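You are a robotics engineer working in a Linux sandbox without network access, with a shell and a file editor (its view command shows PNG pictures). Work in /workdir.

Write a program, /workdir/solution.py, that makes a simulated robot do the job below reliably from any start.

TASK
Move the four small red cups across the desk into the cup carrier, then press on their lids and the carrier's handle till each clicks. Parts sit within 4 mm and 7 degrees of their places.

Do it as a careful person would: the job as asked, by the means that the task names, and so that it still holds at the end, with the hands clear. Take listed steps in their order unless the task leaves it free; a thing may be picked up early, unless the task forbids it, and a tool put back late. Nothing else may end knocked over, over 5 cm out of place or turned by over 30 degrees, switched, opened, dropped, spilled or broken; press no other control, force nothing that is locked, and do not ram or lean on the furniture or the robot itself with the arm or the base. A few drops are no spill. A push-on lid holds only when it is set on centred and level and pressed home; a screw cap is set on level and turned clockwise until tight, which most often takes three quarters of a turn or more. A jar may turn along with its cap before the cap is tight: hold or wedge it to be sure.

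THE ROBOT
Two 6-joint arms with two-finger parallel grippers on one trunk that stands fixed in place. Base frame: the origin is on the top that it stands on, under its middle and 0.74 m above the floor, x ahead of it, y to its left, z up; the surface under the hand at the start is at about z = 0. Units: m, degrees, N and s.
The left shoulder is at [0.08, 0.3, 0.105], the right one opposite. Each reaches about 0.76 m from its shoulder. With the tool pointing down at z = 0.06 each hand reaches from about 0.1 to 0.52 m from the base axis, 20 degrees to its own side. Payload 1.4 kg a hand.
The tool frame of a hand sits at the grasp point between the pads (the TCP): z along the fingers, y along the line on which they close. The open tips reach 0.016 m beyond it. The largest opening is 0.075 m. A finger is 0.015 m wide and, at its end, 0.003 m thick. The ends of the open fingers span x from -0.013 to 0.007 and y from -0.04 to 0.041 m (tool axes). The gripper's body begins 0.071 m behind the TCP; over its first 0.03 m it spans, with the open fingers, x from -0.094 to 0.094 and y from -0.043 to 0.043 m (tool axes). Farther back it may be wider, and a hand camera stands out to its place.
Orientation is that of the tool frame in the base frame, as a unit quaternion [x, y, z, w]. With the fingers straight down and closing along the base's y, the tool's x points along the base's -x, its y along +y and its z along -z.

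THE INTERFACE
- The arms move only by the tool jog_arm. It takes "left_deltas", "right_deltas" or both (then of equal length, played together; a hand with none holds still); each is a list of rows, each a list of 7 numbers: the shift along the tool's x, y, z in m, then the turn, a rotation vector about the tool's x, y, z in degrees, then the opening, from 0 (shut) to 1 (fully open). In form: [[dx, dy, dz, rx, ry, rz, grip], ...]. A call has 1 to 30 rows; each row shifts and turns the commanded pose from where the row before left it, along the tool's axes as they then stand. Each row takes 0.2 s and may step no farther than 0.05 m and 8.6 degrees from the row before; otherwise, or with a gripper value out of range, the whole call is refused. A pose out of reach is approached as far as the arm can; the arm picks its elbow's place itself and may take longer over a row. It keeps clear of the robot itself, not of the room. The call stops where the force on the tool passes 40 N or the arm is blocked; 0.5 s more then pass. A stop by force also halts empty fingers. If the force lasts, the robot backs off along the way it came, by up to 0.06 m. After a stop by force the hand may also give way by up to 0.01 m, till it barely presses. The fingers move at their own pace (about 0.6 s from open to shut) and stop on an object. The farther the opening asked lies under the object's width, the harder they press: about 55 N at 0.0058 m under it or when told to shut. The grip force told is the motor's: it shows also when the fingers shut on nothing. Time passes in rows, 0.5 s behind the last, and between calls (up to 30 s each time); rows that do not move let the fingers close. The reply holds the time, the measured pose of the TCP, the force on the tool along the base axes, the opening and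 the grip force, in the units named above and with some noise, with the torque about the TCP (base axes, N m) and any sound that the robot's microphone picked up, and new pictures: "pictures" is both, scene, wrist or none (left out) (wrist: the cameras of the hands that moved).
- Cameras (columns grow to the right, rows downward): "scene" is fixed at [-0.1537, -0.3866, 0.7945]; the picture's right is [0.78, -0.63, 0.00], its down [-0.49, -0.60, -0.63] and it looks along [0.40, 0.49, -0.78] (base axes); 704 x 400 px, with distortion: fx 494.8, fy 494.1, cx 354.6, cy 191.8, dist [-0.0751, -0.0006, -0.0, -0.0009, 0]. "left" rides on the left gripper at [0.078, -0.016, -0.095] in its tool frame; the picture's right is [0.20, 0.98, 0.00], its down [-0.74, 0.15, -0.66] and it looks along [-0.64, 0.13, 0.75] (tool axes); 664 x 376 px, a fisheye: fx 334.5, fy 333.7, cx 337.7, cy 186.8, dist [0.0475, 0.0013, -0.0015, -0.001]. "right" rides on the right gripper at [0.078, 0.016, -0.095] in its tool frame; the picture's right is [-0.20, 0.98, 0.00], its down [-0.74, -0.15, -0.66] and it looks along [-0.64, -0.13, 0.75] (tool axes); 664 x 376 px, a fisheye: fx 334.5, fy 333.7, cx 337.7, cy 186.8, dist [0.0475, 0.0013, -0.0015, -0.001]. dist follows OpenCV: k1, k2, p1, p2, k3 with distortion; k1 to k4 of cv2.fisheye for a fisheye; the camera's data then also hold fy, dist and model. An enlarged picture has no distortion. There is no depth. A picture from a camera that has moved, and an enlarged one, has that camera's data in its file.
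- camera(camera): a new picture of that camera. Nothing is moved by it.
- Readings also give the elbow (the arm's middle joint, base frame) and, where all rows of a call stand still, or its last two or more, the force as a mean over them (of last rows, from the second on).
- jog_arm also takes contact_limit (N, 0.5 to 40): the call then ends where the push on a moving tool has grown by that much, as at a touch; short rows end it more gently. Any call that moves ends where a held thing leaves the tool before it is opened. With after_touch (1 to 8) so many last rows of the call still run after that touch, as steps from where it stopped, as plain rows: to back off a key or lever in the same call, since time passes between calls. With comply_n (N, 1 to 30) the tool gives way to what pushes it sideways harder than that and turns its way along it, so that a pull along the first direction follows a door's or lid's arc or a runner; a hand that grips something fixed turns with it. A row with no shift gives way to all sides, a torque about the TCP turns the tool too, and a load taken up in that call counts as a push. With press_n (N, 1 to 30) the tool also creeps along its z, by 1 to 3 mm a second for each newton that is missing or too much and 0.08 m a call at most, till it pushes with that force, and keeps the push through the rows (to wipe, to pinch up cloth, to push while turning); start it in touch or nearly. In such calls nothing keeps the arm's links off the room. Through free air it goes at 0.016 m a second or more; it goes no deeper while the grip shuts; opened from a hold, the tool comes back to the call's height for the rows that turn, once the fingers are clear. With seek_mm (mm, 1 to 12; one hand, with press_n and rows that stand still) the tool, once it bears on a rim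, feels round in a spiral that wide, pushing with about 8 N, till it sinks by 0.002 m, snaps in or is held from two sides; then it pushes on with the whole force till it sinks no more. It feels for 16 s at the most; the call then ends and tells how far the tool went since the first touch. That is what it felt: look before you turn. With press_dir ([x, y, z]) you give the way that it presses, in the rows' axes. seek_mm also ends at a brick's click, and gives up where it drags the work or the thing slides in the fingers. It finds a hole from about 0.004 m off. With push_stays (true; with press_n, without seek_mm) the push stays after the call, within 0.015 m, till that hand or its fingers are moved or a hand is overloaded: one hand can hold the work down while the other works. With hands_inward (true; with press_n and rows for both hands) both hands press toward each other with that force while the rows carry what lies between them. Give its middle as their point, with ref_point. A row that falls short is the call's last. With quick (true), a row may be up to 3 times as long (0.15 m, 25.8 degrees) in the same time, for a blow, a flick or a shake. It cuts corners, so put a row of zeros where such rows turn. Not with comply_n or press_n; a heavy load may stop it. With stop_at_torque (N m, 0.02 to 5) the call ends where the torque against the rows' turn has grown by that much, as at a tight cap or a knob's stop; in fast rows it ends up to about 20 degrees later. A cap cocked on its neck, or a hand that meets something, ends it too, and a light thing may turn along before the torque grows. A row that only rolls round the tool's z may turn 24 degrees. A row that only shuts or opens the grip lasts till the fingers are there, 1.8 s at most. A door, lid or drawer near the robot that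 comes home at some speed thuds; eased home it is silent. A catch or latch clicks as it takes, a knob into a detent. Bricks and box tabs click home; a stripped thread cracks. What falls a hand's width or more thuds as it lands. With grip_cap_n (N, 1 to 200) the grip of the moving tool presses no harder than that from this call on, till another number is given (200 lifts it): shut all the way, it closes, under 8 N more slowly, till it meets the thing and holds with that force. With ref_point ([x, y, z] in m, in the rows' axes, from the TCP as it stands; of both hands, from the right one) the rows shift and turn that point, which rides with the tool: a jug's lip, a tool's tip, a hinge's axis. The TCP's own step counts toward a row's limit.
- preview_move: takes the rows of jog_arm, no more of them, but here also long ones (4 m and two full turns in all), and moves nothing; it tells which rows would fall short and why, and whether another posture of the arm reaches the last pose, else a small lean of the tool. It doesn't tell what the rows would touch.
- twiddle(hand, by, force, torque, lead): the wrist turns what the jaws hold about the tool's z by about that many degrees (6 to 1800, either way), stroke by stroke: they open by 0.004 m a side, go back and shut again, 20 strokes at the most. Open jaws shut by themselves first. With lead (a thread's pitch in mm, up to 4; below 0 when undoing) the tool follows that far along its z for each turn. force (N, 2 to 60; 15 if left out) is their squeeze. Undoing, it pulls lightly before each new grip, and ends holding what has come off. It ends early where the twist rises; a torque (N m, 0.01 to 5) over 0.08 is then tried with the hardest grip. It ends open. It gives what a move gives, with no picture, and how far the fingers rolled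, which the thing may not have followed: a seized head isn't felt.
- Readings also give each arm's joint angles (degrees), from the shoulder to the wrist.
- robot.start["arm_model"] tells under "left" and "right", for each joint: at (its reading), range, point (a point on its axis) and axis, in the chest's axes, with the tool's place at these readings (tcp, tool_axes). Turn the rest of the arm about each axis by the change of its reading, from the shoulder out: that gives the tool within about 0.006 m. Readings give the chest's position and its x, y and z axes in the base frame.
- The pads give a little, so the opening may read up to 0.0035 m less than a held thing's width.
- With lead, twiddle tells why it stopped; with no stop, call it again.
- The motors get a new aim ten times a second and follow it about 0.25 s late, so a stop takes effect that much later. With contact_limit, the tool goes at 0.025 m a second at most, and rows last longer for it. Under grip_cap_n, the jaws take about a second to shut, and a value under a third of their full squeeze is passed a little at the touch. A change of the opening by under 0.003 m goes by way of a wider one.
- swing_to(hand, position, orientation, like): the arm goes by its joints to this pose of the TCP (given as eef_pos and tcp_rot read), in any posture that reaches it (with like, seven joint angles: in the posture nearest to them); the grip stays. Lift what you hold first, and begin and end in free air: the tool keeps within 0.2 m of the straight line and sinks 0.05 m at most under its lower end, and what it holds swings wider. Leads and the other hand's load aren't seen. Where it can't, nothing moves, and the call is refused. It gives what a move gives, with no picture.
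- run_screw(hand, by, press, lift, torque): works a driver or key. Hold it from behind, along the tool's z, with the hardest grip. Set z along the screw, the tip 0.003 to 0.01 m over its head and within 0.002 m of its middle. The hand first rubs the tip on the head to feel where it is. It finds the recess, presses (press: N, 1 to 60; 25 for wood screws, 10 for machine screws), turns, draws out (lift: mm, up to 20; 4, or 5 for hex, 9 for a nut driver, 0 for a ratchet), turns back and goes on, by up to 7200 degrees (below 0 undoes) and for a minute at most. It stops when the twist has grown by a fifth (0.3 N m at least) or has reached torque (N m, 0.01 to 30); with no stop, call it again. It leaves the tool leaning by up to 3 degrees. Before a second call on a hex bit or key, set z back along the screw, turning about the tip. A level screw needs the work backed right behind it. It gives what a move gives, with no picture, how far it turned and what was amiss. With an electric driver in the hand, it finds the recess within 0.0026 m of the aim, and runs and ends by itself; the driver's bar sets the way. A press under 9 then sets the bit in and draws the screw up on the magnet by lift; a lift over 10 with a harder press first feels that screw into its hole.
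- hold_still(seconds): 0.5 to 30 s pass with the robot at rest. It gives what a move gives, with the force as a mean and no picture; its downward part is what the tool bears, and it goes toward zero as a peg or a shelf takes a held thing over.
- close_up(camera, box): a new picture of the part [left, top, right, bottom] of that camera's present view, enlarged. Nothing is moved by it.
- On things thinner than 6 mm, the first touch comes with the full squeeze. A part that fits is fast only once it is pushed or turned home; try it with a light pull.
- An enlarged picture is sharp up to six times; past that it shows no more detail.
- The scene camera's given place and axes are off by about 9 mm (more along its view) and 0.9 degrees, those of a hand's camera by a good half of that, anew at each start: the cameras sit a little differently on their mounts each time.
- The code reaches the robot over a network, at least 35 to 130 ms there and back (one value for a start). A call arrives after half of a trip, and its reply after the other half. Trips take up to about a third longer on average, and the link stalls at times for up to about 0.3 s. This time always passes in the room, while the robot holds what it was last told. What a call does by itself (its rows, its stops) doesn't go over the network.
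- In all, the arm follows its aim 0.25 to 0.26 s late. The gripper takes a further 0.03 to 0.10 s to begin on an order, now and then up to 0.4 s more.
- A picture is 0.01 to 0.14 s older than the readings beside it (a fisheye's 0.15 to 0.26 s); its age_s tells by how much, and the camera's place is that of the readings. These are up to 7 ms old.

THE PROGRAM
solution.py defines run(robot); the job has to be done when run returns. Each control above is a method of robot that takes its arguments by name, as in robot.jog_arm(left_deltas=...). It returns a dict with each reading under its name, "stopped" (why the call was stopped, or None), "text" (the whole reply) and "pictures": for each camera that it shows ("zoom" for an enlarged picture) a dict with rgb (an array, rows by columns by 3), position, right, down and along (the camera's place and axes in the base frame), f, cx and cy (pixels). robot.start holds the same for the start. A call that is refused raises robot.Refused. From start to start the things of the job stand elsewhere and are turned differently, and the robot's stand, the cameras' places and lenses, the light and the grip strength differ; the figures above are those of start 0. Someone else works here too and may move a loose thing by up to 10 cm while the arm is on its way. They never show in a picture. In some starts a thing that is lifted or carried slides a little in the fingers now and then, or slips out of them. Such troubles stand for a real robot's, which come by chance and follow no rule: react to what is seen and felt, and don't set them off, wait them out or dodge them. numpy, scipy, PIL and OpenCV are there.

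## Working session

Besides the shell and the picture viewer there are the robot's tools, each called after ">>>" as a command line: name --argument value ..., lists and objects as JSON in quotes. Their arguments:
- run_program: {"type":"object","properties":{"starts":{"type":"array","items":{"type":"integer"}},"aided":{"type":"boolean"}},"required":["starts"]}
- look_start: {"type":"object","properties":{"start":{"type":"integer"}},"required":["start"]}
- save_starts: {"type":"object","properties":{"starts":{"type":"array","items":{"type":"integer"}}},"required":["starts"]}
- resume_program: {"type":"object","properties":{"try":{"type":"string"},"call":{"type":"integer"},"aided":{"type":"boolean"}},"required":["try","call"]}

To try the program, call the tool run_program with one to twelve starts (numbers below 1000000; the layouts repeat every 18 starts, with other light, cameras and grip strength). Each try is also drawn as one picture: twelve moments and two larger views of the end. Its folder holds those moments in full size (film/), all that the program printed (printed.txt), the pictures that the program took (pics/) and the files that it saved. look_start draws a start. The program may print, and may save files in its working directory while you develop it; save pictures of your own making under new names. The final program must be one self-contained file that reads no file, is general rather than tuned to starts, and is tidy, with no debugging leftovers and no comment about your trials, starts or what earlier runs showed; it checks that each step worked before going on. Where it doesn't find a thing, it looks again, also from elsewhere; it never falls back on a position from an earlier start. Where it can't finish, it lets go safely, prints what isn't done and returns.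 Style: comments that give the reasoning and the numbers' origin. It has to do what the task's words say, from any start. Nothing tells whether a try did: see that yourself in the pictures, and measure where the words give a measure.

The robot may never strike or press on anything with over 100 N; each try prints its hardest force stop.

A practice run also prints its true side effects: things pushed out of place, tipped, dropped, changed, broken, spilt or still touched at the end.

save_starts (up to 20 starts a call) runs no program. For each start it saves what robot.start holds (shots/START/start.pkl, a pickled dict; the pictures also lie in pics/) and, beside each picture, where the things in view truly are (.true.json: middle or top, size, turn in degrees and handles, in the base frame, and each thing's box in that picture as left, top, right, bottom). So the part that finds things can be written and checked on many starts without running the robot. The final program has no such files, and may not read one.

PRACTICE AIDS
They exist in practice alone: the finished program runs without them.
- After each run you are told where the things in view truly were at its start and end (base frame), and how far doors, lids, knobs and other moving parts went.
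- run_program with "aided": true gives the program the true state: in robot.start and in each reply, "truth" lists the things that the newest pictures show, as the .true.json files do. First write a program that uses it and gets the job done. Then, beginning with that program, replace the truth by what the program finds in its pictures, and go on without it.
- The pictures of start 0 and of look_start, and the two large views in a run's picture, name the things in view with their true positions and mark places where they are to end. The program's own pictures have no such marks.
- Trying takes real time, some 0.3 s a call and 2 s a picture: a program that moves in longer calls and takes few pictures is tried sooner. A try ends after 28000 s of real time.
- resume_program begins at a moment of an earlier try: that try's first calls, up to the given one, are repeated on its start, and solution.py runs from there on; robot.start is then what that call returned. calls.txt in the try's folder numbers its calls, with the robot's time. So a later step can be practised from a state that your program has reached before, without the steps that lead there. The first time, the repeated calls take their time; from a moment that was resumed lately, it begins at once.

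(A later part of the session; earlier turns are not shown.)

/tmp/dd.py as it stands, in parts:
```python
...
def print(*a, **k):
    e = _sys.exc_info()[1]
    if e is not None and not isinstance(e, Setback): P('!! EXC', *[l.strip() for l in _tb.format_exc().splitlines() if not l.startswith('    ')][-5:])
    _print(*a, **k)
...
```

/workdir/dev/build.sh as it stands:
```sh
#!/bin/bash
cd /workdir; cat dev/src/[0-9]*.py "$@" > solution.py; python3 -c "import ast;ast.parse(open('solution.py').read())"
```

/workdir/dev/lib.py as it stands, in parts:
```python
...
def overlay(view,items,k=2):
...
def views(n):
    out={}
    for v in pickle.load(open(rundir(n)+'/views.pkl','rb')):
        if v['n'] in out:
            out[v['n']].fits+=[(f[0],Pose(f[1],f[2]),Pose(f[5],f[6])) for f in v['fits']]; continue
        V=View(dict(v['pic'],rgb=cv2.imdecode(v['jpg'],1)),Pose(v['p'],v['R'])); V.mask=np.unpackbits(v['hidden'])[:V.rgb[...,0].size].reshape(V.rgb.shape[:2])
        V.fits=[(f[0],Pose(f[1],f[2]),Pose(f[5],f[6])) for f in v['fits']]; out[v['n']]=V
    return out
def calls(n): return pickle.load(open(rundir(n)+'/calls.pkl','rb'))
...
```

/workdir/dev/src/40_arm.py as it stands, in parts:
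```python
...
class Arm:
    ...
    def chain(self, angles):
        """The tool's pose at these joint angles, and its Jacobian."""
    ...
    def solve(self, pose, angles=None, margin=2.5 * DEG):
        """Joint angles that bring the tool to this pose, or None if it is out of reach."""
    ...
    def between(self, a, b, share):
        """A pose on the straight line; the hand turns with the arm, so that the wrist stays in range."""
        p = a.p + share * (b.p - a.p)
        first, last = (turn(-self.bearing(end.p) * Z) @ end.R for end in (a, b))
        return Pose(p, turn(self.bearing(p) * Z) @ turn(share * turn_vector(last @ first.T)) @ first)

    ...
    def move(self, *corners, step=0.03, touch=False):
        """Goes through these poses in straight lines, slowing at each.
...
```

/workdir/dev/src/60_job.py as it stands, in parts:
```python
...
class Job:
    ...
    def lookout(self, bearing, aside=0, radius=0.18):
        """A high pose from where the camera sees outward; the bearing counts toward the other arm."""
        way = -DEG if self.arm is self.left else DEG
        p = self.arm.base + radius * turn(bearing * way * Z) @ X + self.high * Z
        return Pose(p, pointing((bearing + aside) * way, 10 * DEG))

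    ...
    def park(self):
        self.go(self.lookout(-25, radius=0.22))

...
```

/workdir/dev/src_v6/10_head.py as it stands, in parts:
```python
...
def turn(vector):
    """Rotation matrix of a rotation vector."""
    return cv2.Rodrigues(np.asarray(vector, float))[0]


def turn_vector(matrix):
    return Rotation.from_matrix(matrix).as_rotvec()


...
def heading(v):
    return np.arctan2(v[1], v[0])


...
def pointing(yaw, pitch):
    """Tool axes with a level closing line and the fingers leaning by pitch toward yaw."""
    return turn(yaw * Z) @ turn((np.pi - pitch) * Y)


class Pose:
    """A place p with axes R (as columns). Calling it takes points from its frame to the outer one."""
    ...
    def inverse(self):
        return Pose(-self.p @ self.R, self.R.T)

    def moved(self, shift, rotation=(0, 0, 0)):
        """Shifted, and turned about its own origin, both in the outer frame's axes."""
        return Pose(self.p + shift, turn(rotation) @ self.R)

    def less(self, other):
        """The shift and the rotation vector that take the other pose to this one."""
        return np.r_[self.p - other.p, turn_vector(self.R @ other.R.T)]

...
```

```bash
cd /workdir/dev; for s in 2 4 6; do echo == $s; grep -A45 'DROP' ../runs/027_start$s/log.txt | tail -46 | grep -v 'TRUTH' | grep -v 'sits<' | cut -c1-170 | head -24; done
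```

```text
== 2
DROP cup [316.5,103.6,159.2]
!! the left hand did not get where it was sent move<go
#33 80.4 l recover<persist n4 [317.3,102.9,160.6] F [-3.5,4.6,-2.3] gap 0.0 4N 
!! the cup slipped out of the fingers recover<persist
#34 81.8 l recover<persist n4 [317.4,102.8,160.6] F [-3.5,3.3,-2.9] gap 0.0 4N 
#35 83.2 l fingers<let_go n3 [317.5,102.8,160.7] F [-3.5,2.9,-3.3] gap 12.9 0N 
#36 84.6 l move<let_go n4 [320.6,100.9,179.8] F [-5.9,4.7,-6.5] gap 12.9 0N  err [2.7,-2.0,-0.4] rot [0.0,-0.0,-0.1]
#37 86.2 l fingers<let_go n3 [320.0,101.1,179.9] F [-5.6,4.7,-5.2] gap 74.4 0N 
   v38 find<note cup [439.5,238.8,10.3] d [-0.5,2.8,0.3] tilt [-0.5,0.2] yaw -0.0 sup 0.87/0.68 seen 1.00 sd [0.6,0.4,0.6]
   v38 find<note cup [498.5,376.0,9.2] d [-1.5,-0.0,-0.8] tilt [-0.5,0.1] yaw -0.0 sup 0.98/0.73 seen 0.48 sd [1.8,1.5,1.8]
   v38 find<note lid [270.4,-152.1,11.1] d [-1.6,3.9,1.1] tilt [1.2,-0.2] yaw -0.0 sup 0.98/0.68 seen 1.00 sd [0.4,2.3,1.7]
   v38 find<note lid [277.1,-57.3,11.7] d [-2.9,2.7,1.7] tilt [0.1,0.1] yaw 0.0 sup 1.00/0.89 seen 0.74 sd [0.6,2.0,2.0]
   v38 find<note lid [449.8,-138.8,9.1] d [1.8,1.2,-0.9] tilt [-0.4,0.7] yaw -0.0 sup 1.00/0.90 seen 0.47 sd [4.1,6.4,4.8]
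   v38 find<note lid [403.6,131.9,-7.8] d [7.6,-0.1,-17.8] tilt [1.2,12.4] yaw 0.1 sup 0.81/0.50 seen 1.00 sd [1.5,0.2,2.0]
   v38 find<note lid [291.2,31.4,5.8] d [-0.8,-0.6,-4.2] tilt [-2.5,-5.8] yaw 0.1 sup 1.00/0.70 seen 0.41 sd [2.1,3.3,5.7]
   v38 find<note handle [467.0,91.2,13.2] d [-5.0,-0.8,3.2] tilt [-1.1,-0.4] yaw 88.3 sup 0.98/0.65 seen 0.81 sd [1.3,0.3,1.2]
   v38 find<note handle [467.6,91.1,12.7] d [-24.4,3.1,2.7] tilt [-1.0,-0.2] yaw 88.4 sup 0.98/0.65 seen 0.81 sd [1.3,0.4,1.2]
#39 90.8 l move<go n6 [279.2,120.5,209.9] F [5.7,-2.4,3.9] gap 74.4 0N  err [2.1,0.2,0.3] rot [0.1,0.4,-0.4]
   v40 track<review carrier [324.6,91.6,10.4] d [-1.2,-2.0,0.4] tilt [-0.5,0.3] yaw 90.0 sup 0.98/0.72 seen 0.85 sd [0.3,0.2,0.4]
   v40 find<note cup [497.0,376.0,8.0] d [5.0,4.0,-2.0] tilt [-0.3,0.2] yaw -0.0 sup 0.97/0.73 seen 0.79 sd [1.3,1.0,1.1]
   v40 find<note cup [437.5,238.6,9.1] d [1.5,2.6,-0.9] tilt [-0.5,0.3] yaw -0.0 sup 0.84/0.60 seen 1.00 sd [0.9,0.4,1.0]
   v40 find<note cup [333.1,242.6,10.7] d [-2.9,2.6,0.7] tilt [-0.4,0.6] yaw -0.0 sup 0.93/0.86 seen 0.64 sd [1.3,0.4,0.9]
   v40 find<note lid [274.8,-58.3,9.7] d [2.8,-2.3,-0.3] tilt [-0.1,0.5] yaw -0.0 sup 0.99/0.90 seen 1.00 sd [0.5,1.5,1.7]
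   v40 find<note lid [267.8,-152.4,9.8] d [-0.2,3.6,-0.2] tilt [0.9,0.3] yaw 0.0 sup 1.00/0.81 seen 1.00 sd [0.6,2.6,2.1]
== 4
DROP lid [286.6,106.0,140.2]
!! the left hand did not get where it was sent move<go
#240 452.7 l recover<persist n4 [286.3,106.5,139.4] F [2.7,-3.3,1.3] gap 0.0 0N 
!! the lid slipped out of the fingers recover<persist
#241 454.2 l recover<persist n4 [286.3,106.6,139.4] F [2.2,-2.3,0.6] gap 0.0 0N 
#242 455.6 l fingers<let_go n3 [286.3,106.7,139.3] F [1.6,-2.1,0.6] gap 12.9 0N 
#243 457.4 l move<let_go n6 [282.4,109.1,179.5] F [-4.0,3.8,-4.2] gap 12.9 0N  err [-3.4,2.9,-0.6] rot [0.0,0.0,0.1]
#244 459.0 l fingers<let_go n3 [282.4,109.2,180.5] F [-2.3,3.5,-3.2] gap 74.7 0N 
#246 462.6 l move<go n5 [278.8,120.8,210.5] F [-5.2,1.8,-4.5] gap 74.7 0N  err [0.3,-0.5,1.5] rot [0.2,-0.3,0.3]
   v247 track<review carrier [326.9,94.4,8.6] d [-0.5,0.7,-2.3] tilt [0.5,0.3] yaw 90.1 sup 0.77/0.37 seen 0.86 sd [0.3,0.2,0.3]
   v247 find<note lid [393.0,-52.9,6.5] d [5.0,-4.9,-3.5] tilt [0.4,1.3] yaw 0.0 sup 0.86/0.62 seen 0.54 sd [2.0,2.2,2.8]
   v247 find<note handle [470.1,92.9,8.0] d [2.1,0.9,-2.0] tilt [-0.2,0.5] yaw 90.6 sup 0.92/0.52 seen 0.86 sd [2.0,0.5,2.0]
   v247 find<note lid [371.7,136.8,81.1] d [2.7,0.4,-3.5] tilt [-0.0,0.8] yaw -0.0 sup 0.95/0.69 seen 1.00 sd [1.2,0.2,1.3]
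   v247 find<note lid [284.5,50.8,82.0] d [-0.4,-1.6,-2.6] tilt [0.6,0.6] yaw 0.0 sup 0.82/0.59 seen 1.00 sd [0.5,0.7,1.1]
#248 467.9 l move<go n8 [193.2,176.8,178.5] F [2.6,-2.6,2.9] gap 74.7 0N  err [1.6,0.0,-0.4] rot [0.3,0.5,0.2]
   v250 glance<look_for carrier [330.1,95.7,5.9] d [3.1,1.3,-2.7] tilt [-0.1,-0.1] yaw 89.7 sup 0.86/0.50 seen 1.00 sd [1.2,1.5,1.8]
   v250 find<note lid [392.6,-49.7,6.0] d [0.6,2.3,-4.0] tilt [-0.8,2.4] yaw -0.0 sup 1.00/0.89 seen 1.00 sd [3.3,2.9,5.4]
   v250 find<note lid [360.9,12.0,9.1] d [0.9,-0.0,-0.9] tilt [-11.0,-28.8] yaw 3.1 sup 0.79/0.42 seen 1.00 sd [3.2,3.7,5.9]
   v250 find<note handle [469.0,96.8,6.6] d [1.0,0.8,-3.4] tilt [-0.2,0.4] yaw 88.7 sup 0.94/0.71 seen 1.00 sd [3.4,3.5,4.6]
#251 477.4 l move<go n12 [239.2,301.7,180.7] F [-1.9,-1.7,-3.5] gap 74.7 0N  err [-1.2,0.8,1.7] rot [-0.1,0.1,-0.3]
   v253 glance<look_for carrier [330.6,96.2,5.1] d [3.7,1.8,-3.4] tilt [-0.1,-0.2] yaw 89.6 sup 0.86/0.49 seen 1.00 sd [1.2,1.5,1.8]
   v253 find<note lid [392.5,-50.1,6.3] d [0.5,1.9,-3.7] tilt [-0.9,2.3] yaw -0.0 sup 1.00/0.91 seen 1.00 sd [3.3,2.9,5.3]
   v253 find<note lid [322.8,104.0,11.1] d [-1.2,-4.0,1.1] tilt [10.6,-5.0] yaw -0.5 sup 0.80/0.57 seen 1.00 sd [3.2,4.4,5.9]
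   v253 find<note handle [467.7,95.3,8.2] d [-0.3,-0.7,-1.8] tilt [-0.4,0.5] yaw 88.9 sup 0.94/0.69 seen 1.00 sd [3.4,3.5,4.6]
== 6
DROP lid [346.6,101.2,143.2]
!! the left hand did not get where it was sent move<go
#163 277.0 l recover<persist n4 [346.8,101.6,143.2] F [1.8,-2.7,0.5] gap 0.0 1N 
!! the lid slipped out of the fingers recover<persist
#164 278.5 l recover<persist n4 [346.9,101.7,143.2] F [0.6,-2.6,0.5] gap 0.0 1N 
#165 279.8 l fingers<let_go n3 [347.2,101.7,143.2] F [1.4,-2.5,0.1] gap 13.0 0N 
#166 281.5 l move<let_go n5 [346.8,102.4,184.4] F [-6.2,3.4,-4.5] gap 13.0 0N  err [-0.3,0.2,3.0] rot [-0.9,-1.2,0.0]
#167 283.1 l fingers<let_go n3 [346.0,103.0,184.5] F [-4.0,3.1,-3.6] gap 74.9 0N 
   v168 find<note lid [387.5,-148.9,10.2] d [-0.5,3.1,0.2] tilt [0.2,-0.1] yaw -0.0 sup 0.98/0.74 seen 1.00 sd [1.1,2.4,1.8]
   v168 find<note lid [294.3,-154.6,11.6] d [-1.7,5.4,1.6] tilt [1.2,0.0] yaw 0.0 sup 0.93/0.68 seen 1.00 sd [0.5,2.4,1.8]
   v168 find<note lid [392.7,-53.4,9.8] d [0.7,2.6,-0.2] tilt [0.1,-0.0] yaw -0.0 sup 0.81/0.67 seen 1.00 sd [1.3,2.0,2.1]
   v168 find<note handle [467.6,93.2,12.6] d [-4.4,1.2,2.6] tilt [-0.9,-0.4] yaw 89.6 sup 0.95/0.60 seen 0.86 sd [1.1,0.4,1.2]
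#169 288.2 l move<go n7 [284.0,119.4,209.4] F [5.2,-3.4,3.2] gap 74.9 0N  err [0.8,-0.3,-0.3] rot [0.7,0.3,-0.2]
   v170 track<review carrier [326.0,94.9,11.9] d [-0.4,0.1,-0.2] tilt [-0.6,0.1] yaw 89.6 sup 0.68/0.40 seen 0.90 sd [0.3,0.2,0.3]
#171 292.1 l move<go n11 [308.4,143.0,211.5] F [-6.0,2.6,-5.4] gap 74.9 0N  err [-2.8,1.9,1.5] rot [-0.1,0.0,-0.3]
   v172 track<review carrier [324.3,93.2,11.7] d [-1.8,-1.6,-0.2] tilt [-0.7,0.5] yaw 89.3 sup 0.71/0.42 seen 0.89 sd [0.2,0.3,0.3]
#173 297.2 l move<go n20 [271.5,85.0,208.8] F [0.3,1.3,-1.9] gap 74.9 0N  err [1.9,-1.1,-0.9] rot [-0.3,-0.1,0.2]
   v174 track<review carrier [327.0,96.6,11.3] d [2.7,3.3,-0.4] tilt [-0.1,-0.0] yaw 89.8 sup 0.71/0.43 seen 0.91 sd [0.3,0.2,0.3]
   v174 find<note lid [388.4,-145.1,9.4] d [0.4,-1.1,-0.6] tilt [0.0,0.1] yaw 0.0 sup 1.00/0.90 seen 1.00 sd [1.6,1.7,1.9]
   v174 find<note lid [393.0,-49.7,9.7] d [1.0,2.3,-0.3] tilt [-0.0,0.7] yaw -0.0 sup 1.00/0.90 seen 1.00 sd [1.6,0.9,1.8]
   v174 find<note lid [297.8,-155.6,5.5] d [-2.2,-3.6,-4.5] tilt [-0.1,-1.9] yaw 0.0 sup 1.00/0.81 seen 0.58 sd [2.7,4.2,4.7]
   v174 find<note handle [467.6,95.7,13.0] d [-4.4,-0.3,3.0] tilt [-0.6,-0.3] yaw 88.8 sup 0.95/0.71 seen 1.00 sd [1.2,0.3,0.9]
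#175 307.7 l move<go n20 [386.8,-54.1,87.1] F [-9.0,9.2,-4.4] gap 74.9 0N  err [-2.8,0.7,0.4] rot [0.3,0.1,-0.4]
   v176 find<note lid [389.9,-52.0,12.4] d [-1.1,3.7,2.7] tilt [-1.0,0.2] yaw -0.0 sup 0.99/0.85 seen 1.00 sd [0.3,0.3,0.5]
```

```bash
cd /workdir/dev; sed -n '412,445p;505,527p;615,626p;790,802p' ../runs/027_start0/log.txt | grep -v 'find<note\|sits<' | sed 's/ sd \[.*//' | cut -c1-420; python3 - <<'E'
from lib import *
ims=[views('27:6')[170],views('27:4')[247],views('27:2')[40],views('27:6')[174]]
ims=[overlay(v,[],1) for v in ims]
cv2.imwrite('a.png',np.vstack([np.hstack(ims[:2]),np.hstack(ims[2:])]))
E
```

```text
#205 426.1 r move<go n5 [255.9,-388.1,175.2] F [1.2,0.5,3.4] gap 75.0 0N  err [-1.8,1.5,-1.6] rot [0.2,0.3,-0.2]
#206 431.1 l move<go n22 [271.6,433.6,183.3] F [-3.4,-4.6,-4.5] gap 74.5 0N  err [-0.3,-0.3,1.5] rot [0.1,0.7,-0.2]
   v208 glance<look_for carrier [258.9,25.7,45.7] d [-20.3,-18.2,34.4] tilt [-0.1,-0.2] yaw 90.7 sup 0.86/0.64 seen 1.00
#209 444.2 l move<go n28 [277.2,170.5,182.3] F [-2.6,3.6,-4.4] gap 74.5 0N  err [0.6,2.2,-0.3] rot [0.1,-0.3,0.2]
   v211 glance<look_for carrier [259.1,25.8,45.6] d [-20.2,-18.2,34.3] tilt [-0.1,-0.2] yaw 90.6 sup 0.87/0.64 seen 1.00
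#212 456.5 l move<go n30 [295.0,129.8,182.6] F [-4.5,4.5,-4.5] gap 74.5 0N 
#213 459.4 l move<go n12 [300.3,121.3,182.0] F [-4.5,4.0,-4.6] gap 74.5 0N  err [0.6,1.4,-0.3] rot [0.3,-0.1,-0.1]
   v215 glance<look_for carrier [259.0,25.7,45.7] d [-20.2,-18.2,34.3] tilt [-0.0,-0.2] yaw 90.6 sup 0.87/0.65 seen 1.00
#216 474.0 l move<go n30 [260.5,377.2,181.1] F [-3.7,-2.7,-5.1] gap 74.5 0N 
#217 475.7 l move<go n6 [255.8,399.6,179.7] F [-3.2,-2.3,-5.4] gap 74.5 0N  err [-2.0,-2.0,-2.2] rot [-0.3,0.0,-0.1]
#218 481.6 r move<go n26 [144.3,-166.1,143.3] F [2.9,2.2,4.0] gap 75.0 0N  err [-2.6,0.8,0.1] rot [-0.1,0.6,0.8]
#220 490.9 r move<go n30 [145.7,-167.2,61.1] F [-1.4,0.7,3.0] gap 75.0 0N  err [3.8,-2.1,-1.1] rot [-0.3,-0.7,-0.9]
   v221 follow<take lid [146.2,-162.5,6.2] d [-0.3,-0.3,0.4] tilt [0.6,-11.0] yaw 0.2 sup 0.99/0.75 seen 1.00
#222 492.5 r move<settle n4 [140.4,-165.8,42.6] F [2.6,2.7,1.9] gap 75.0 0N  err [-0.3,0.3,0.4] rot [-0.1,0.3,-0.0]
   v223 follow<take lid [146.0,-163.4,6.2] d [-0.3,-0.9,-0.0] tilt [0.8,-11.2] yaw 0.2 sup 0.96/0.79 seen 1.00
#224 494.0 r move<settle n4 [140.1,-167.7,29.3] F [1.6,2.7,2.0] gap 75.0 0N  err [-0.6,-0.3,1.2] rot [0.2,0.1,-0.1]
   v225 follow<take lid [145.6,-163.9,6.3] d [-0.4,-0.5,0.1] tilt [0.9,-11.1] yaw 0.2 sup 0.90/0.74 seen 1.00
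#226 495.1 r move<take n4 [140.2,-167.6,26.3] F [2.4,-1.2,3.2] gap 75.0 0N  right hand out of reach, approached as far as the arm can: row 2 (row 2: the arm would meet the robot's body; short by 0.005 m and 0.0 degrees)
!! the right hand did not get where it was sent move<take
#227 496.4 r recover<persist n4 [140.2,-167.5,26.2] F [0.9,-1.4,3.0] gap 75.0 0N 
#228 500.1 r move<let_go n15 [139.9,-166.7,170.9] F [2.1,-2.9,-5.0] gap 75.0 0N  err [-1.1,-0.7,-5.0] rot [8.4,-5.1,-0.3]
#230 508.7 r move<go n27 [242.1,-17.4,209.5] F [-4.9,-6.2,-6.4] gap 75.0 0N  err [-0.4,-0.1,3.8] rot [0.4,-0.6,-0.2]
#263 629.6 l move<go n30 [294.9,128.7,182.5] F [-4.6,5.2,-6.1] gap 74.5 0N 
#264 632.5 l move<go n12 [300.4,122.2,183.3] F [-4.0,4.8,-5.4] gap 74.5 0N  err [0.7,2.3,1.0] rot [0.4,-0.0,0.0]
   v266 glance<look_for carrier [258.9,25.7,45.8] d [-17.9,-18.2,34.7] tilt [-0.0,-0.2] yaw 90.6 sup 0.87/0.64 seen 1.00
#267 647.0 l move<go n30 [262.1,376.8,179.8] F [-3.7,-2.6,-5.0] gap 74.5 0N 
#268 648.7 l move<go n6 [258.2,400.1,179.4] F [-2.8,-2.1,-5.5] gap 74.5 0N  err [0.4,-1.5,-2.7] rot [-0.4,-0.3,-0.4]
#269 654.6 r move<go n26 [144.2,-166.5,141.1] F [3.0,2.1,3.4] gap 75.0 0N  err [-2.2,-0.4,-2.1] rot [-0.1,0.6,0.7]
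#271 662.6 r move<go n25 [144.4,-165.3,63.4] F [-0.2,-0.5,2.8] gap 75.0 0N  err [1.8,0.0,1.2] rot [-0.3,-0.5,-0.7]
   v272 follow<take lid [146.3,-162.0,6.1] d [-0.6,-0.4,0.3] tilt [0.6,-10.9] yaw 0.2 sup 0.99/0.81 seen 1.00
#273 664.3 r move<settle n5 [142.1,-167.0,43.3] F [1.4,3.2,2.4] gap 75.0 0N  err [1.0,-0.4,1.4] rot [0.1,-0.1,-0.2]
   v274 follow<take lid [145.9,-163.5,6.1] d [-0.4,-1.4,0.0] tilt [0.6,-11.2] yaw 0.2 sup 0.98/0.80 seen 1.00
#275 665.9 r move<settle n4 [141.1,-169.1,27.5] F [1.7,-0.2,2.5] gap 75.0 0N  err [0.5,-0.9,-0.3] rot [-0.1,0.1,-0.2]
   v276 follow<take lid [145.4,-164.4,5.9] d [-0.5,-1.0,-0.2] tilt [0.6,-10.9] yaw 0.2 sup 0.99/0.81 seen 1.00
!! the right hand cannot reach [ 0.138 -0.165  0.02 ] reachable<move
#277 667.5 r recover<persist n4 [141.0,-169.2,27.4] F [1.5,-0.2,2.9] gap 75.0 0N 
#278 671.1 r move<let_go n15 [140.9,-168.1,175.4] F [0.3,-2.1,-5.0] gap 75.0 0N  err [-1.0,-0.2,-1.2] rot [4.0,-1.9,-0.2]
   v331 track<align carrier [278.2,42.2,11.3] d [1.2,-1.2,0.3] tilt [-0.4,-0.1] yaw 90.3 sup 0.89/0.65 seen 0.46
#332 834.3 l move<settle n5 [312.8,76.6,126.8] F [6.2,-3.8,2.2] gap 60.4 27N  err [-1.1,-0.0,1.6] rot [-0.1,0.2,-0.1] off [-0.1,1.1,17.6]
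   v333 track<align carrier [278.3,43.0,11.2] d [0.1,0.8,-0.0] tilt [-0.2,-0.3] yaw 90.3 sup 0.91/0.57 seen 0.50
#334 836.5 l move<press n6 [312.2,76.7,109.2] F [1.8,-0.6,3.9] gap 60.4 27N  heard: snap err [-1.6,-0.0,-0.4] rot [-0.3,-0.3,-0.2] off [-0.1,1.5,-0.4]
#335 837.4 l move<press n2 [312.3,76.7,109.4] F [3.8,-1.8,3.9] gap 60.4 27N  err [0.1,-0.0,0.3] rot [0.1,-0.1,0.0] off [-0.2,1.3,-0.1]
#336 838.8 l fingers<let_go n3 [313.0,77.6,108.3] F [3.8,-1.3,2.7] gap 74.5 0N 
#337 840.3 l move<let_go n5 [312.2,78.2,144.9] F [0.6,1.5,-3.6] gap 74.5 0N  err [-0.5,0.2,-0.7] rot [-0.1,-0.3,-0.0]
   v338 track<put carrier [276.5,43.9,11.6] d [-1.8,0.9,0.4] tilt [0.1,0.3] yaw 90.0 sup 0.84/0.54 seen 0.60
#339 844.7 l move<go n13 [331.1,-114.4,93.8] F [-6.8,12.4,-3.3] gap 74.5 0N  err [0.8,-0.7,1.4] rot [-0.1,-0.4,0.5]
!! a lid is not where it was fetch<work
#341 847.3 l recover<persist n4 [331.0,-114.6,93.8] F [-5.7,8.3,-1.9] gap 74.5 0N 
#448 1114.3 r move<let_go n5 [322.7,-2.1,136.0] F [-6.8,-7.4,-4.4] gap 75.0 0N  err [-0.5,-0.6,-0.4] rot [-0.1,0.1,-0.0]
   v449 track<put carrier [278.6,43.2,11.2] d [-1.3,-2.4,-0.3] tilt [-0.6,0.2] yaw 90.1 sup 0.77/0.44 seen 0.73
#450 1120.4 r move<go n24 [256.7,-389.2,176.7] F [-3.2,3.1,-4.7] gap 75.0 0N  err [-0.9,0.2,-0.2] rot [0.4,0.1,-0.7]
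#451 1127.2 l move<go n30 [126.9,-161.0,140.5] F [0.1,0.3,2.2] gap 74.5 0N 
#452 1128.3 l move<go n3 [128.4,-161.7,100.5] F [-0.6,-1.9,3.6] gap 74.5 0N  err [4.2,0.1,-3.9] rot [0.5,-0.1,0.2]
#454 1133.9 l move<go n21 [122.4,-178.5,147.2] F [0.2,9.3,-3.6] gap 74.5 0N  left hand out of reach, approached as far as the arm can: row 13 (row 13: the arm would meet the other arm; short by 0.002 m and 4.0 degrees)
!! the left hand did not get where it was sent move<go
#455 1135.2 l recover<persist n4 [122.2,-178.6,147.1] F [0.9,10.7,-4.1] gap 74.5 0N 
#456 1136.8 l move<let_go n5 [118.6,-180.0,184.4] F [1.1,3.3,-4.3] gap 74.5 0N  err [-1.4,-1.9,-4.1] rot [-5.5,-1.5,-0.2]
```

View /workdir/dev/a.png

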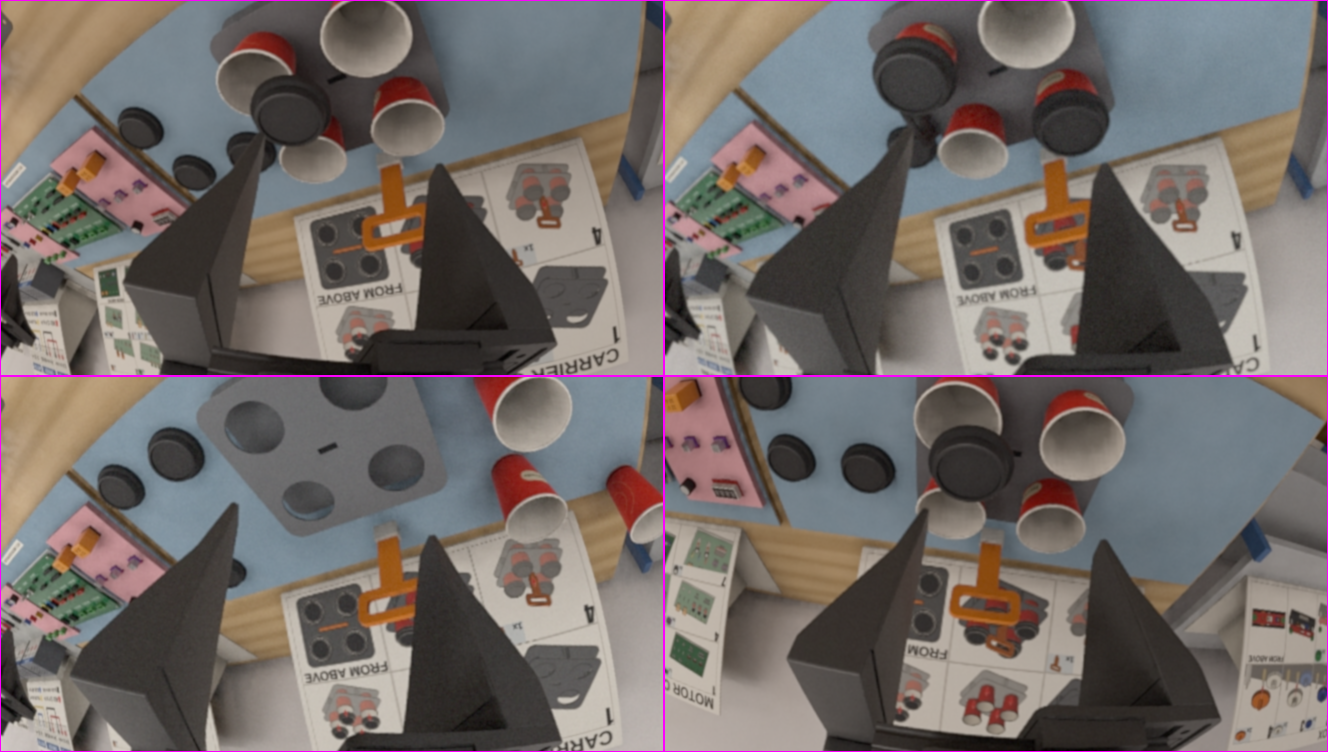

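```bash
cd /workdir/dev; sed -n '802,900p' ../runs/027_start0/log.txt | grep -v 'find<note\|sits<' | sed 's/ sd \[.*//' | cut -c1-200 | head -30; grep -l preview *.py; python3 - <<'E'
from lib import *
st,C=calls('27:0')
for n in (224,226,275,452,454):
    r=C[n-1][2]; side='right' if 'right_deltas' in C[n-1][1] else 'left'
    R=Rotation.from_quat(r[side+'_tcp_rot']).as_matrix()
    print(n,side,np.array(r[side+'_eef_pos'])*1e3,r[side+'_joint angles'],'yaw',heading(-R[:,0])/DEG,'z',R[:,2]*100)
print(st['arm_model']['right']['range'])
E
```

```text
#456 1136.8 l move<let_go n5 [118.6,-180.0,184.4] F [1.1,3.3,-4.3] gap 74.5 0N  err [-1.4,-1.9,-4.1] rot [-5.5,-1.5,-0.2]
#458 1143.0 l move<go n18 [231.7,75.1,211.2] F [2.2,-5.4,4.1] gap 74.5 0N  err [-3.3,0.2,-1.1] rot [1.0,0.1,0.3]
   v459 track<review carrier [278.4,43.5,11.6] d [-0.2,0.3,0.5] tilt [-0.3,0.3] yaw 90.1 sup 0.84/0.50 seen 0.86
#460 1152.0 l move<go n23 [256.2,401.7,181.1] F [4.4,2.0,3.9] gap 74.5 0N  err [-1.5,0.5,-0.8] rot [-0.5,0.3,-0.2]
#461 1157.9 r move<go n26 [142.4,-172.6,141.2] F [2.6,2.5,3.3] gap 75.0 0N  err [-3.8,-1.6,-2.0] rot [0.0,0.4,1.3]
#463 1165.1 r move<go n18 [145.3,-167.1,62.9] F [-0.1,0.3,3.1] gap 75.0 0N  err [0.9,-0.2,-0.1] rot [-0.3,-0.2,-0.7]
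   v464 follow<take lid [146.5,-161.8,5.9] d [-0.3,0.3,-0.3] tilt [0.3,-11.1] yaw 0.1 sup 1.00/0.81 seen 1.00
#465 1167.0 r move<settle n5 [144.8,-167.3,42.9] F [1.5,4.9,2.5] gap 75.0 0N  err [1.4,-0.3,0.5] rot [-0.2,-0.3,-0.0]
   v466 follow<take lid [145.6,-164.2,5.3] d [-0.9,-2.4,-0.6] tilt [0.4,-11.4] yaw 0.1 sup 0.98/0.78 seen 1.00
#467 1168.5 r move<settle n4 [142.4,-169.7,29.0] F [1.9,2.9,1.4] gap 75.0 0N  err [0.0,-0.2,1.6] rot [0.2,-0.0,0.1]
   v468 follow<take lid [145.6,-163.9,5.9] d [-0.0,0.3,0.5] tilt [0.3,-11.3] yaw 0.1 sup 1.00/0.73 seen 1.00
#469 1170.1 r move<take n4 [142.1,-171.8,21.5] F [-0.4,-2.3,10.8] gap 74.9 0N  err [-0.7,-2.2,4.0] rot [-0.4,0.4,-0.1]
#470 1172.2 r fingers<take n3 [143.1,-172.9,21.2] F [-1.3,-4.9,9.5] gap 61.2 5N grip_cap_n=6 
#471 1173.3 r fingers<take n3 [143.4,-172.9,21.3] F [-1.3,-2.6,7.6] gap 60.6 27N grip_cap_n=30 
#472 1174.9 r move<take n5 [143.4,-173.7,48.7] F [0.8,0.0,-4.1] gap 60.6 27N  err [-0.4,-1.1,-0.8] rot [-0.2,0.1,-0.0]
   v473 inspect<take held1.000 [147.1,-167.7,33.8] d [0.5,-1.5,1.4] tilt [-1.1,-12.1] yaw 28.2 sup 0.98/0.85 seen 0.70
#474 1181.0 r move<go n24 [238.2,82.1,137.8] F [-5.5,-11.0,-5.8] gap 60.6 27N  err [0.6,0.6,2.9] rot [0.4,-0.2,-0.5] off [0.6,-0.5,38.9]
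   v475 inspect<align held1.000 [236.3,86.9,124.1] d [-0.1,-0.3,0.3] tilt [-0.2,0.1] yaw 65.2 sup 0.93/0.79 seen 0.70
   v475 track<align carrier [277.1,43.4,12.5] d [-1.3,-0.1,0.9] tilt [-0.1,0.6] yaw 90.6 sup 0.80/0.45 seen 0.63
#476 1183.0 r move<settle n5 [236.7,80.7,112.1] F [4.8,11.5,4.1] gap 60.6 26N  err [0.2,-0.1,-4.1] rot [-0.8,0.3,0.1] off [-0.3,-0.1,11.9]
#477 1184.4 r nudge<settle n4 [236.6,80.4,115.4] F [2.6,7.3,1.1] gap 60.6 27N  e 0.2 1.5 went [-0.0,-0.7,0.3,-0.2,-0.1,-0.1]
   v478 track<align carrier [278.6,46.6,12.2] d [1.5,3.1,-0.3] tilt [-0.1,0.2] yaw 90.4 sup 0.75/0.41 seen 0.57
#479 1186.0 r nudge<settle n4 [238.2,84.0,112.8] F [3.6,10.7,3.9] gap 60.6 27N  e 4.6 4.8 went [0.0,-0.1,0.7,-1.5,0.0,0.0]
   v480 track<align carrier [278.9,46.5,11.8] d [0.3,-0.0,-0.4] tilt [-0.0,0.1] yaw 90.4 sup 0.75/0.39 seen 0.60
#481 1187.8 r move<press n5 [235.2,84.4,104.3] F [4.6,8.4,5.0] gap 60.6 28N  err [-0.8,-0.0,5.3] rot [0.9,-0.2,0.1] off [0.2,0.7,5.4]
#482 1189.0 r move<press n3 [235.1,84.1,99.2] F [0.7,1.1,5.3] gap 60.6 27N  heard: snap err [-0.8,-0.3,8.6] rot [0.6,-0.1,-0.2] off [-0.1,0.8,0.7]
#483 1189.9 r move<press n2 [235.1,84.1,99.5] F [2.5,5.9,4.9] gap 60.6 27N  err [-0.0,-0.0,-0.1] rot [0.1,-0.0,-0.0] off [-0.1,0.8,0.5]
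#484 1191.2 r fingers<let_go n3 [234.6,82.7,97.3] F [2.4,3.4,2.1] gap 74.7 0N 
#485 1192.8 r move<let_go n5 [234.9,82.9,140.5] F [-3.9,-12.2,-6.4] gap 74.7 0N  err [-0.0,-0.0,3.5] rot [0.6,-0.3,0.0]
   v486 track<put carrier [277.2,44.4,12.2] d [-1.7,-2.2,0.3] tilt [-0.3,0.2] yaw 90.1 sup 0.73/0.35 seen 0.76
224 right [ 140.1 -167.7   29.3] [71.0, -27.9, 0.0, 146.9, 57.1, 115.7, 83.8] yaw -13.966269846294187 z [ 43.1  -8.5 -89.8]
226 right [ 140.2 -167.6   26.3] [71.3, -27.5, 0.0, 147.5, 56.4, 115.9, 83.8] yaw -13.691067715323735 z [ 43.1  -8.6 -89.8]
275 right [ 141.1 -169.1   27.5] [70.6, -29.1, 0.0, 148.0, 53.4, 114.9, 67.1] yaw 2.347485814866373 z [ 43.7  -2.6 -89.9]
452 left [ 128.4 -161.7  100.5] [81.4, 44.5, 0.0, 47.6, 74.1, 90.7, 4.6] yaw -76.61235020083855 z [  4.7 -23.5 -97.1]
454 left [ 122.4 -178.5  147.2] [85.1, 40.5, 0.0, 45.0, 74.1, 106.4, 37.6] yaw -44.35888092125019 z [ 31.2 -30.8 -89.9]
[[-148.0, 173.0], [-88.0, 118.0], [0.0, 0.0], [2.0, 175.0], [-88.0, 88.0], [2.0, 178.0], [-118.0, 118.0]]
```

```bash
cd /workdir/dev; cat > x4.py <<'E'


def run(robot):
    import pickle
    job = Job(robot); out = []; rng = np.random.default_rng(1)
    for arm in (job.left, job.right):
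        arm.move(arm.pose.moved((job.high - arm.pose.p[2]) * Z - 0.02 * X))
    job.arm = job.left; job.park(); job.arm = arm = job.right; job.go(job.lookout(50))
    for k in range(700):
        r, b = rng.uniform(0.11, 0.2), rng.uniform(20, 100) * DEG
        yaw, pitch = b + rng.uniform(-90, 90) * DEG, rng.uniform(-5, 32) * DEG
        pose = Pose(arm.base + r * turn(b * Z) @ X + rng.uniform(0.005, 0.03) * Z, pointing(yaw, pitch))
        q = arm.zero
        for share in (0.3, 0.6, 1):
            goal = arm.between(arm.pose, pose, share)
            for _ in range(25):
                tool, jac = arm.chain(q); e = goal.less(tool)
                st = np.linalg.solve(jac.T @ jac + 1e-5 * np.eye(6), jac.T @ e); q = q + st / max(1, np.abs(st).max() / 0.4)
        rows, cmd = [], arm.reading
        for goal in (pose.moved(0.05 * Z), pose):
            ch = cmd.inverse() @ goal; rows.append([*map(float, ch.p), *map(float, turn_vector(ch.R) / DEG), 1.0]); cmd = goal
        rep = robot.preview_move(right_deltas=rows)
        if k < 6: print({a: v for a, v in rep.items() if a != 'pictures'})
        out.append((r, b / DEG, (yaw - b) / DEG, pitch / DEG, pose.p, q / DEG, rep['text']))
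    pickle.dump(out, open('prev.pkl', 'wb'))
E
./build.sh dev/x4.py
```

```text
(no output)
```

>>> run_program --starts '[0]' --aided true

```text
start 0: the program ran to its end; ended at 66 s after 704 calls; force stops 0; side effects: none; picture: runs/028_start0/film.png
truly, at the start (base frame, m): small red cup middle [0.364, 0.329, 0.048], turned -179.0 degrees; small red cup middle [0.433, 0.228, 0.048], turned -141.0 degrees; small red cup middle [0.24, 0.342, 0.048], turned 104.0 degrees; small red cup middle [0.184, 0.234, 0.048], turned -112.0 degrees; small black lid middle [0.421, -0.169, 0.018], turned -93.0 degrees; small black lid middle [0.342, -0.135, 0.018], turned -178.0 degrees; small black lid middle [0.225, -0.103, 0.018], turned -90.0 degrees; small black lid middle [0.14, -0.166, 0.014], turned -106.0 degrees; carrier handle middle [0.415, 0.045, 0.071], turned -90.0 degrees; display module middle [0.38, -0.305, 0.022], turned -90.0 degrees; encoder knob middle [0.38, -0.38, 0.028], turned -90.0 degrees; driver module middle [0.31, -0.281, 0.024], turned -90.0 degrees; driver module middle [0.31, -0.334, 0.024], turned -90.0 degrees; driver module middle [0.31, -0.387, 0.024], turned -90.0 degrees; plug-in relay middle [0.24, -0.3, 0.033], turned -90.0 degrees; plug-in relay middle [0.24, -0.375, 0.033], turned -90.0 degrees
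truly, at the end (base frame, m): small red cup middle [0.364, 0.329, 0.048], turned -179.0 degrees; small red cup middle [0.433, 0.228, 0.048], turned -141.0 degrees; small red cup middle [0.24, 0.342, 0.048], turned 104.0 degrees; small red cup middle [0.184, 0.234, 0.048], turned -112.0 degrees; small black lid middle [0.421, -0.169, 0.018], turned -93.0 degrees; small black lid middle [0.342, -0.135, 0.018], turned -178.0 degrees; small black lid middle [0.225, -0.103, 0.018], turned -90.0 degrees; small black lid middle [0.14, -0.166, 0.014], turned -106.0 degrees; carrier handle middle [0.415, 0.045, 0.071], turned -90.0 degrees; plug-in relay middle [0.24, -0.3, 0.033], turned -90.0 degrees; driver module middle [0.31, -0.281, 0.024], turned -90.0 degrees; plug-in relay middle [0.24, -0.375, 0.033], turned -90.0 degrees; driver module middle [0.31, -0.334, 0.024], turned -90.0 degrees; cup carrier middle [0.275, 0.045, 0.029], turned -90.0 degrees; display module middle [0.38, -0.305, 0.022], turned -90.0 degrees; driver module middle [0.31, -0.387, 0.024], turned -90.0 degrees
6, 0.022], 'yaw': -90.0, 'tilt': 0, 'foot_top_z': [0.013, 0.035]}]}
{'stopped': None, 'text': 'every row is in reach', 'every row is in reach': '', 'truth': [{'name': 'small red cup', 'centre': [0.364, 0.329, 0.048], 'size': [0.057, 0.056, 0.076], 'yaw': -179.0, 'tilt': 0, 'foot_top_z': [0.01, 0.086]}, {'name': 'small red cup', 'centre': [0.433, 0.228, 0.048], 'size': [0.057, 0.056, 0.076], 'yaw': -141.0, 'tilt': 0, 'foot_top_z': [0.01, 0.086]}, {'name': 'small red cup', 'centre': [0.24, 0.342, 0.048], 'size': [0.057, 0.056, 0.076], 'yaw': 104.0, 'tilt': 0, 'foot_top_z': [0.01, 0.086]}, {'name': 'small red cup', 'centre': [0.184, 0.234, 0.048], 'size': [0.057, 0.056, 0.076], 'yaw': -112.0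, 'tilt': 0, 'foot_top_z': [0.01, 0.086]}, {'name': 'small black lid', 'centre': [0.421, -0.169, 0.018], 'size': [0.062, 0.062, 0.015], 'yaw': -93.0, 'tilt': 0, 'foot_top_z': [0.01, 0.025]}, {'name': 'small black lid', 'centre': [0.342, -0.135, 0.018], 'size': [0.062, 0.062, 0.015], 'yaw': -178.0, 'tilt': 0, 'foot_top_z': [0.01, 0.025]}, {'name': 'small black lid', 'centre': [0.225, -0.103, 0.018], 'size': [0.062, 0.062, 0.015], 'yaw': -90.0, 'tilt': 0, 'foot_top_z': [0.01, 0.025]}, {'name': 'small black lid', 'centre': [0.14, -0.166, 0.014], 'size': [0.062, 0.062, 0.015], 'yaw': -106.0, 'tilt': 11, 'foot_top_z': [-0.001, 0.029]}, {'name': 'carrier handle', 'centre': [0.415, 0.045, 0.071], 'size': [0.072, 0.007, 0.118], 'yaw': -90.0, 'tilt': 0, 'foot_top_z': [0.012, 0.13]}, {'name': 'plug-in relay', 'centre': [0.24, -0.3, 0.033], 'size': [0.027, 0.021, 0.042], 'yaw': -90.0, 'tilt': 0, 'foot_top_z': [0.013, 0.054]}, {'name': 'driver module', 'centre': [0.31, -0.281, 0.024], 'size': [0.021, 0.016, 0.022], 'yaw': -90.0, 'tilt': 0, 'foot_top_z': [0.013, 0.035]}, {'name': 'plug-in relay', 'centre': [0.24, -0.375, 0.033], 'size': [0.027, 0.021, 0.042], 'yaw': -90.0, 'tilt': 0, 'foot_top_z': [0.013, 0.054]}, {'name': 'driver module', 'centre': [0.31, -0.334, 0.024], 'size': [0.021, 0.016, 0.022], 'yaw': -90.0, 'tilt': 0, 'foot_top_z': [0.013, 0.035]}, {'name': 'cup carrier', 'centre': [0.275, 0.045, 0.029], 'size': [0.164, 0.164, 0.037], 'yaw': -90.0, 'tilt': 0, 'foot_top_z': [0.01, 0.047]}, {'name': 'display module', 'centre': [0.38, -0.305, 0.022], 'size': [0.046, 0.026, 0.02], 'yaw': -90.0, 'tilt': 0, 'foot_top_z': [0.013, 0.032]}, {'name': 'driver module', 'centre': [0.31, -0.387, 0.024], 'size': [0.021, 0.016, 0.022], 'yaw': -90.0, 'tilt': 0, 'foot_top_z': [0.013, 0.035]}]}
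```

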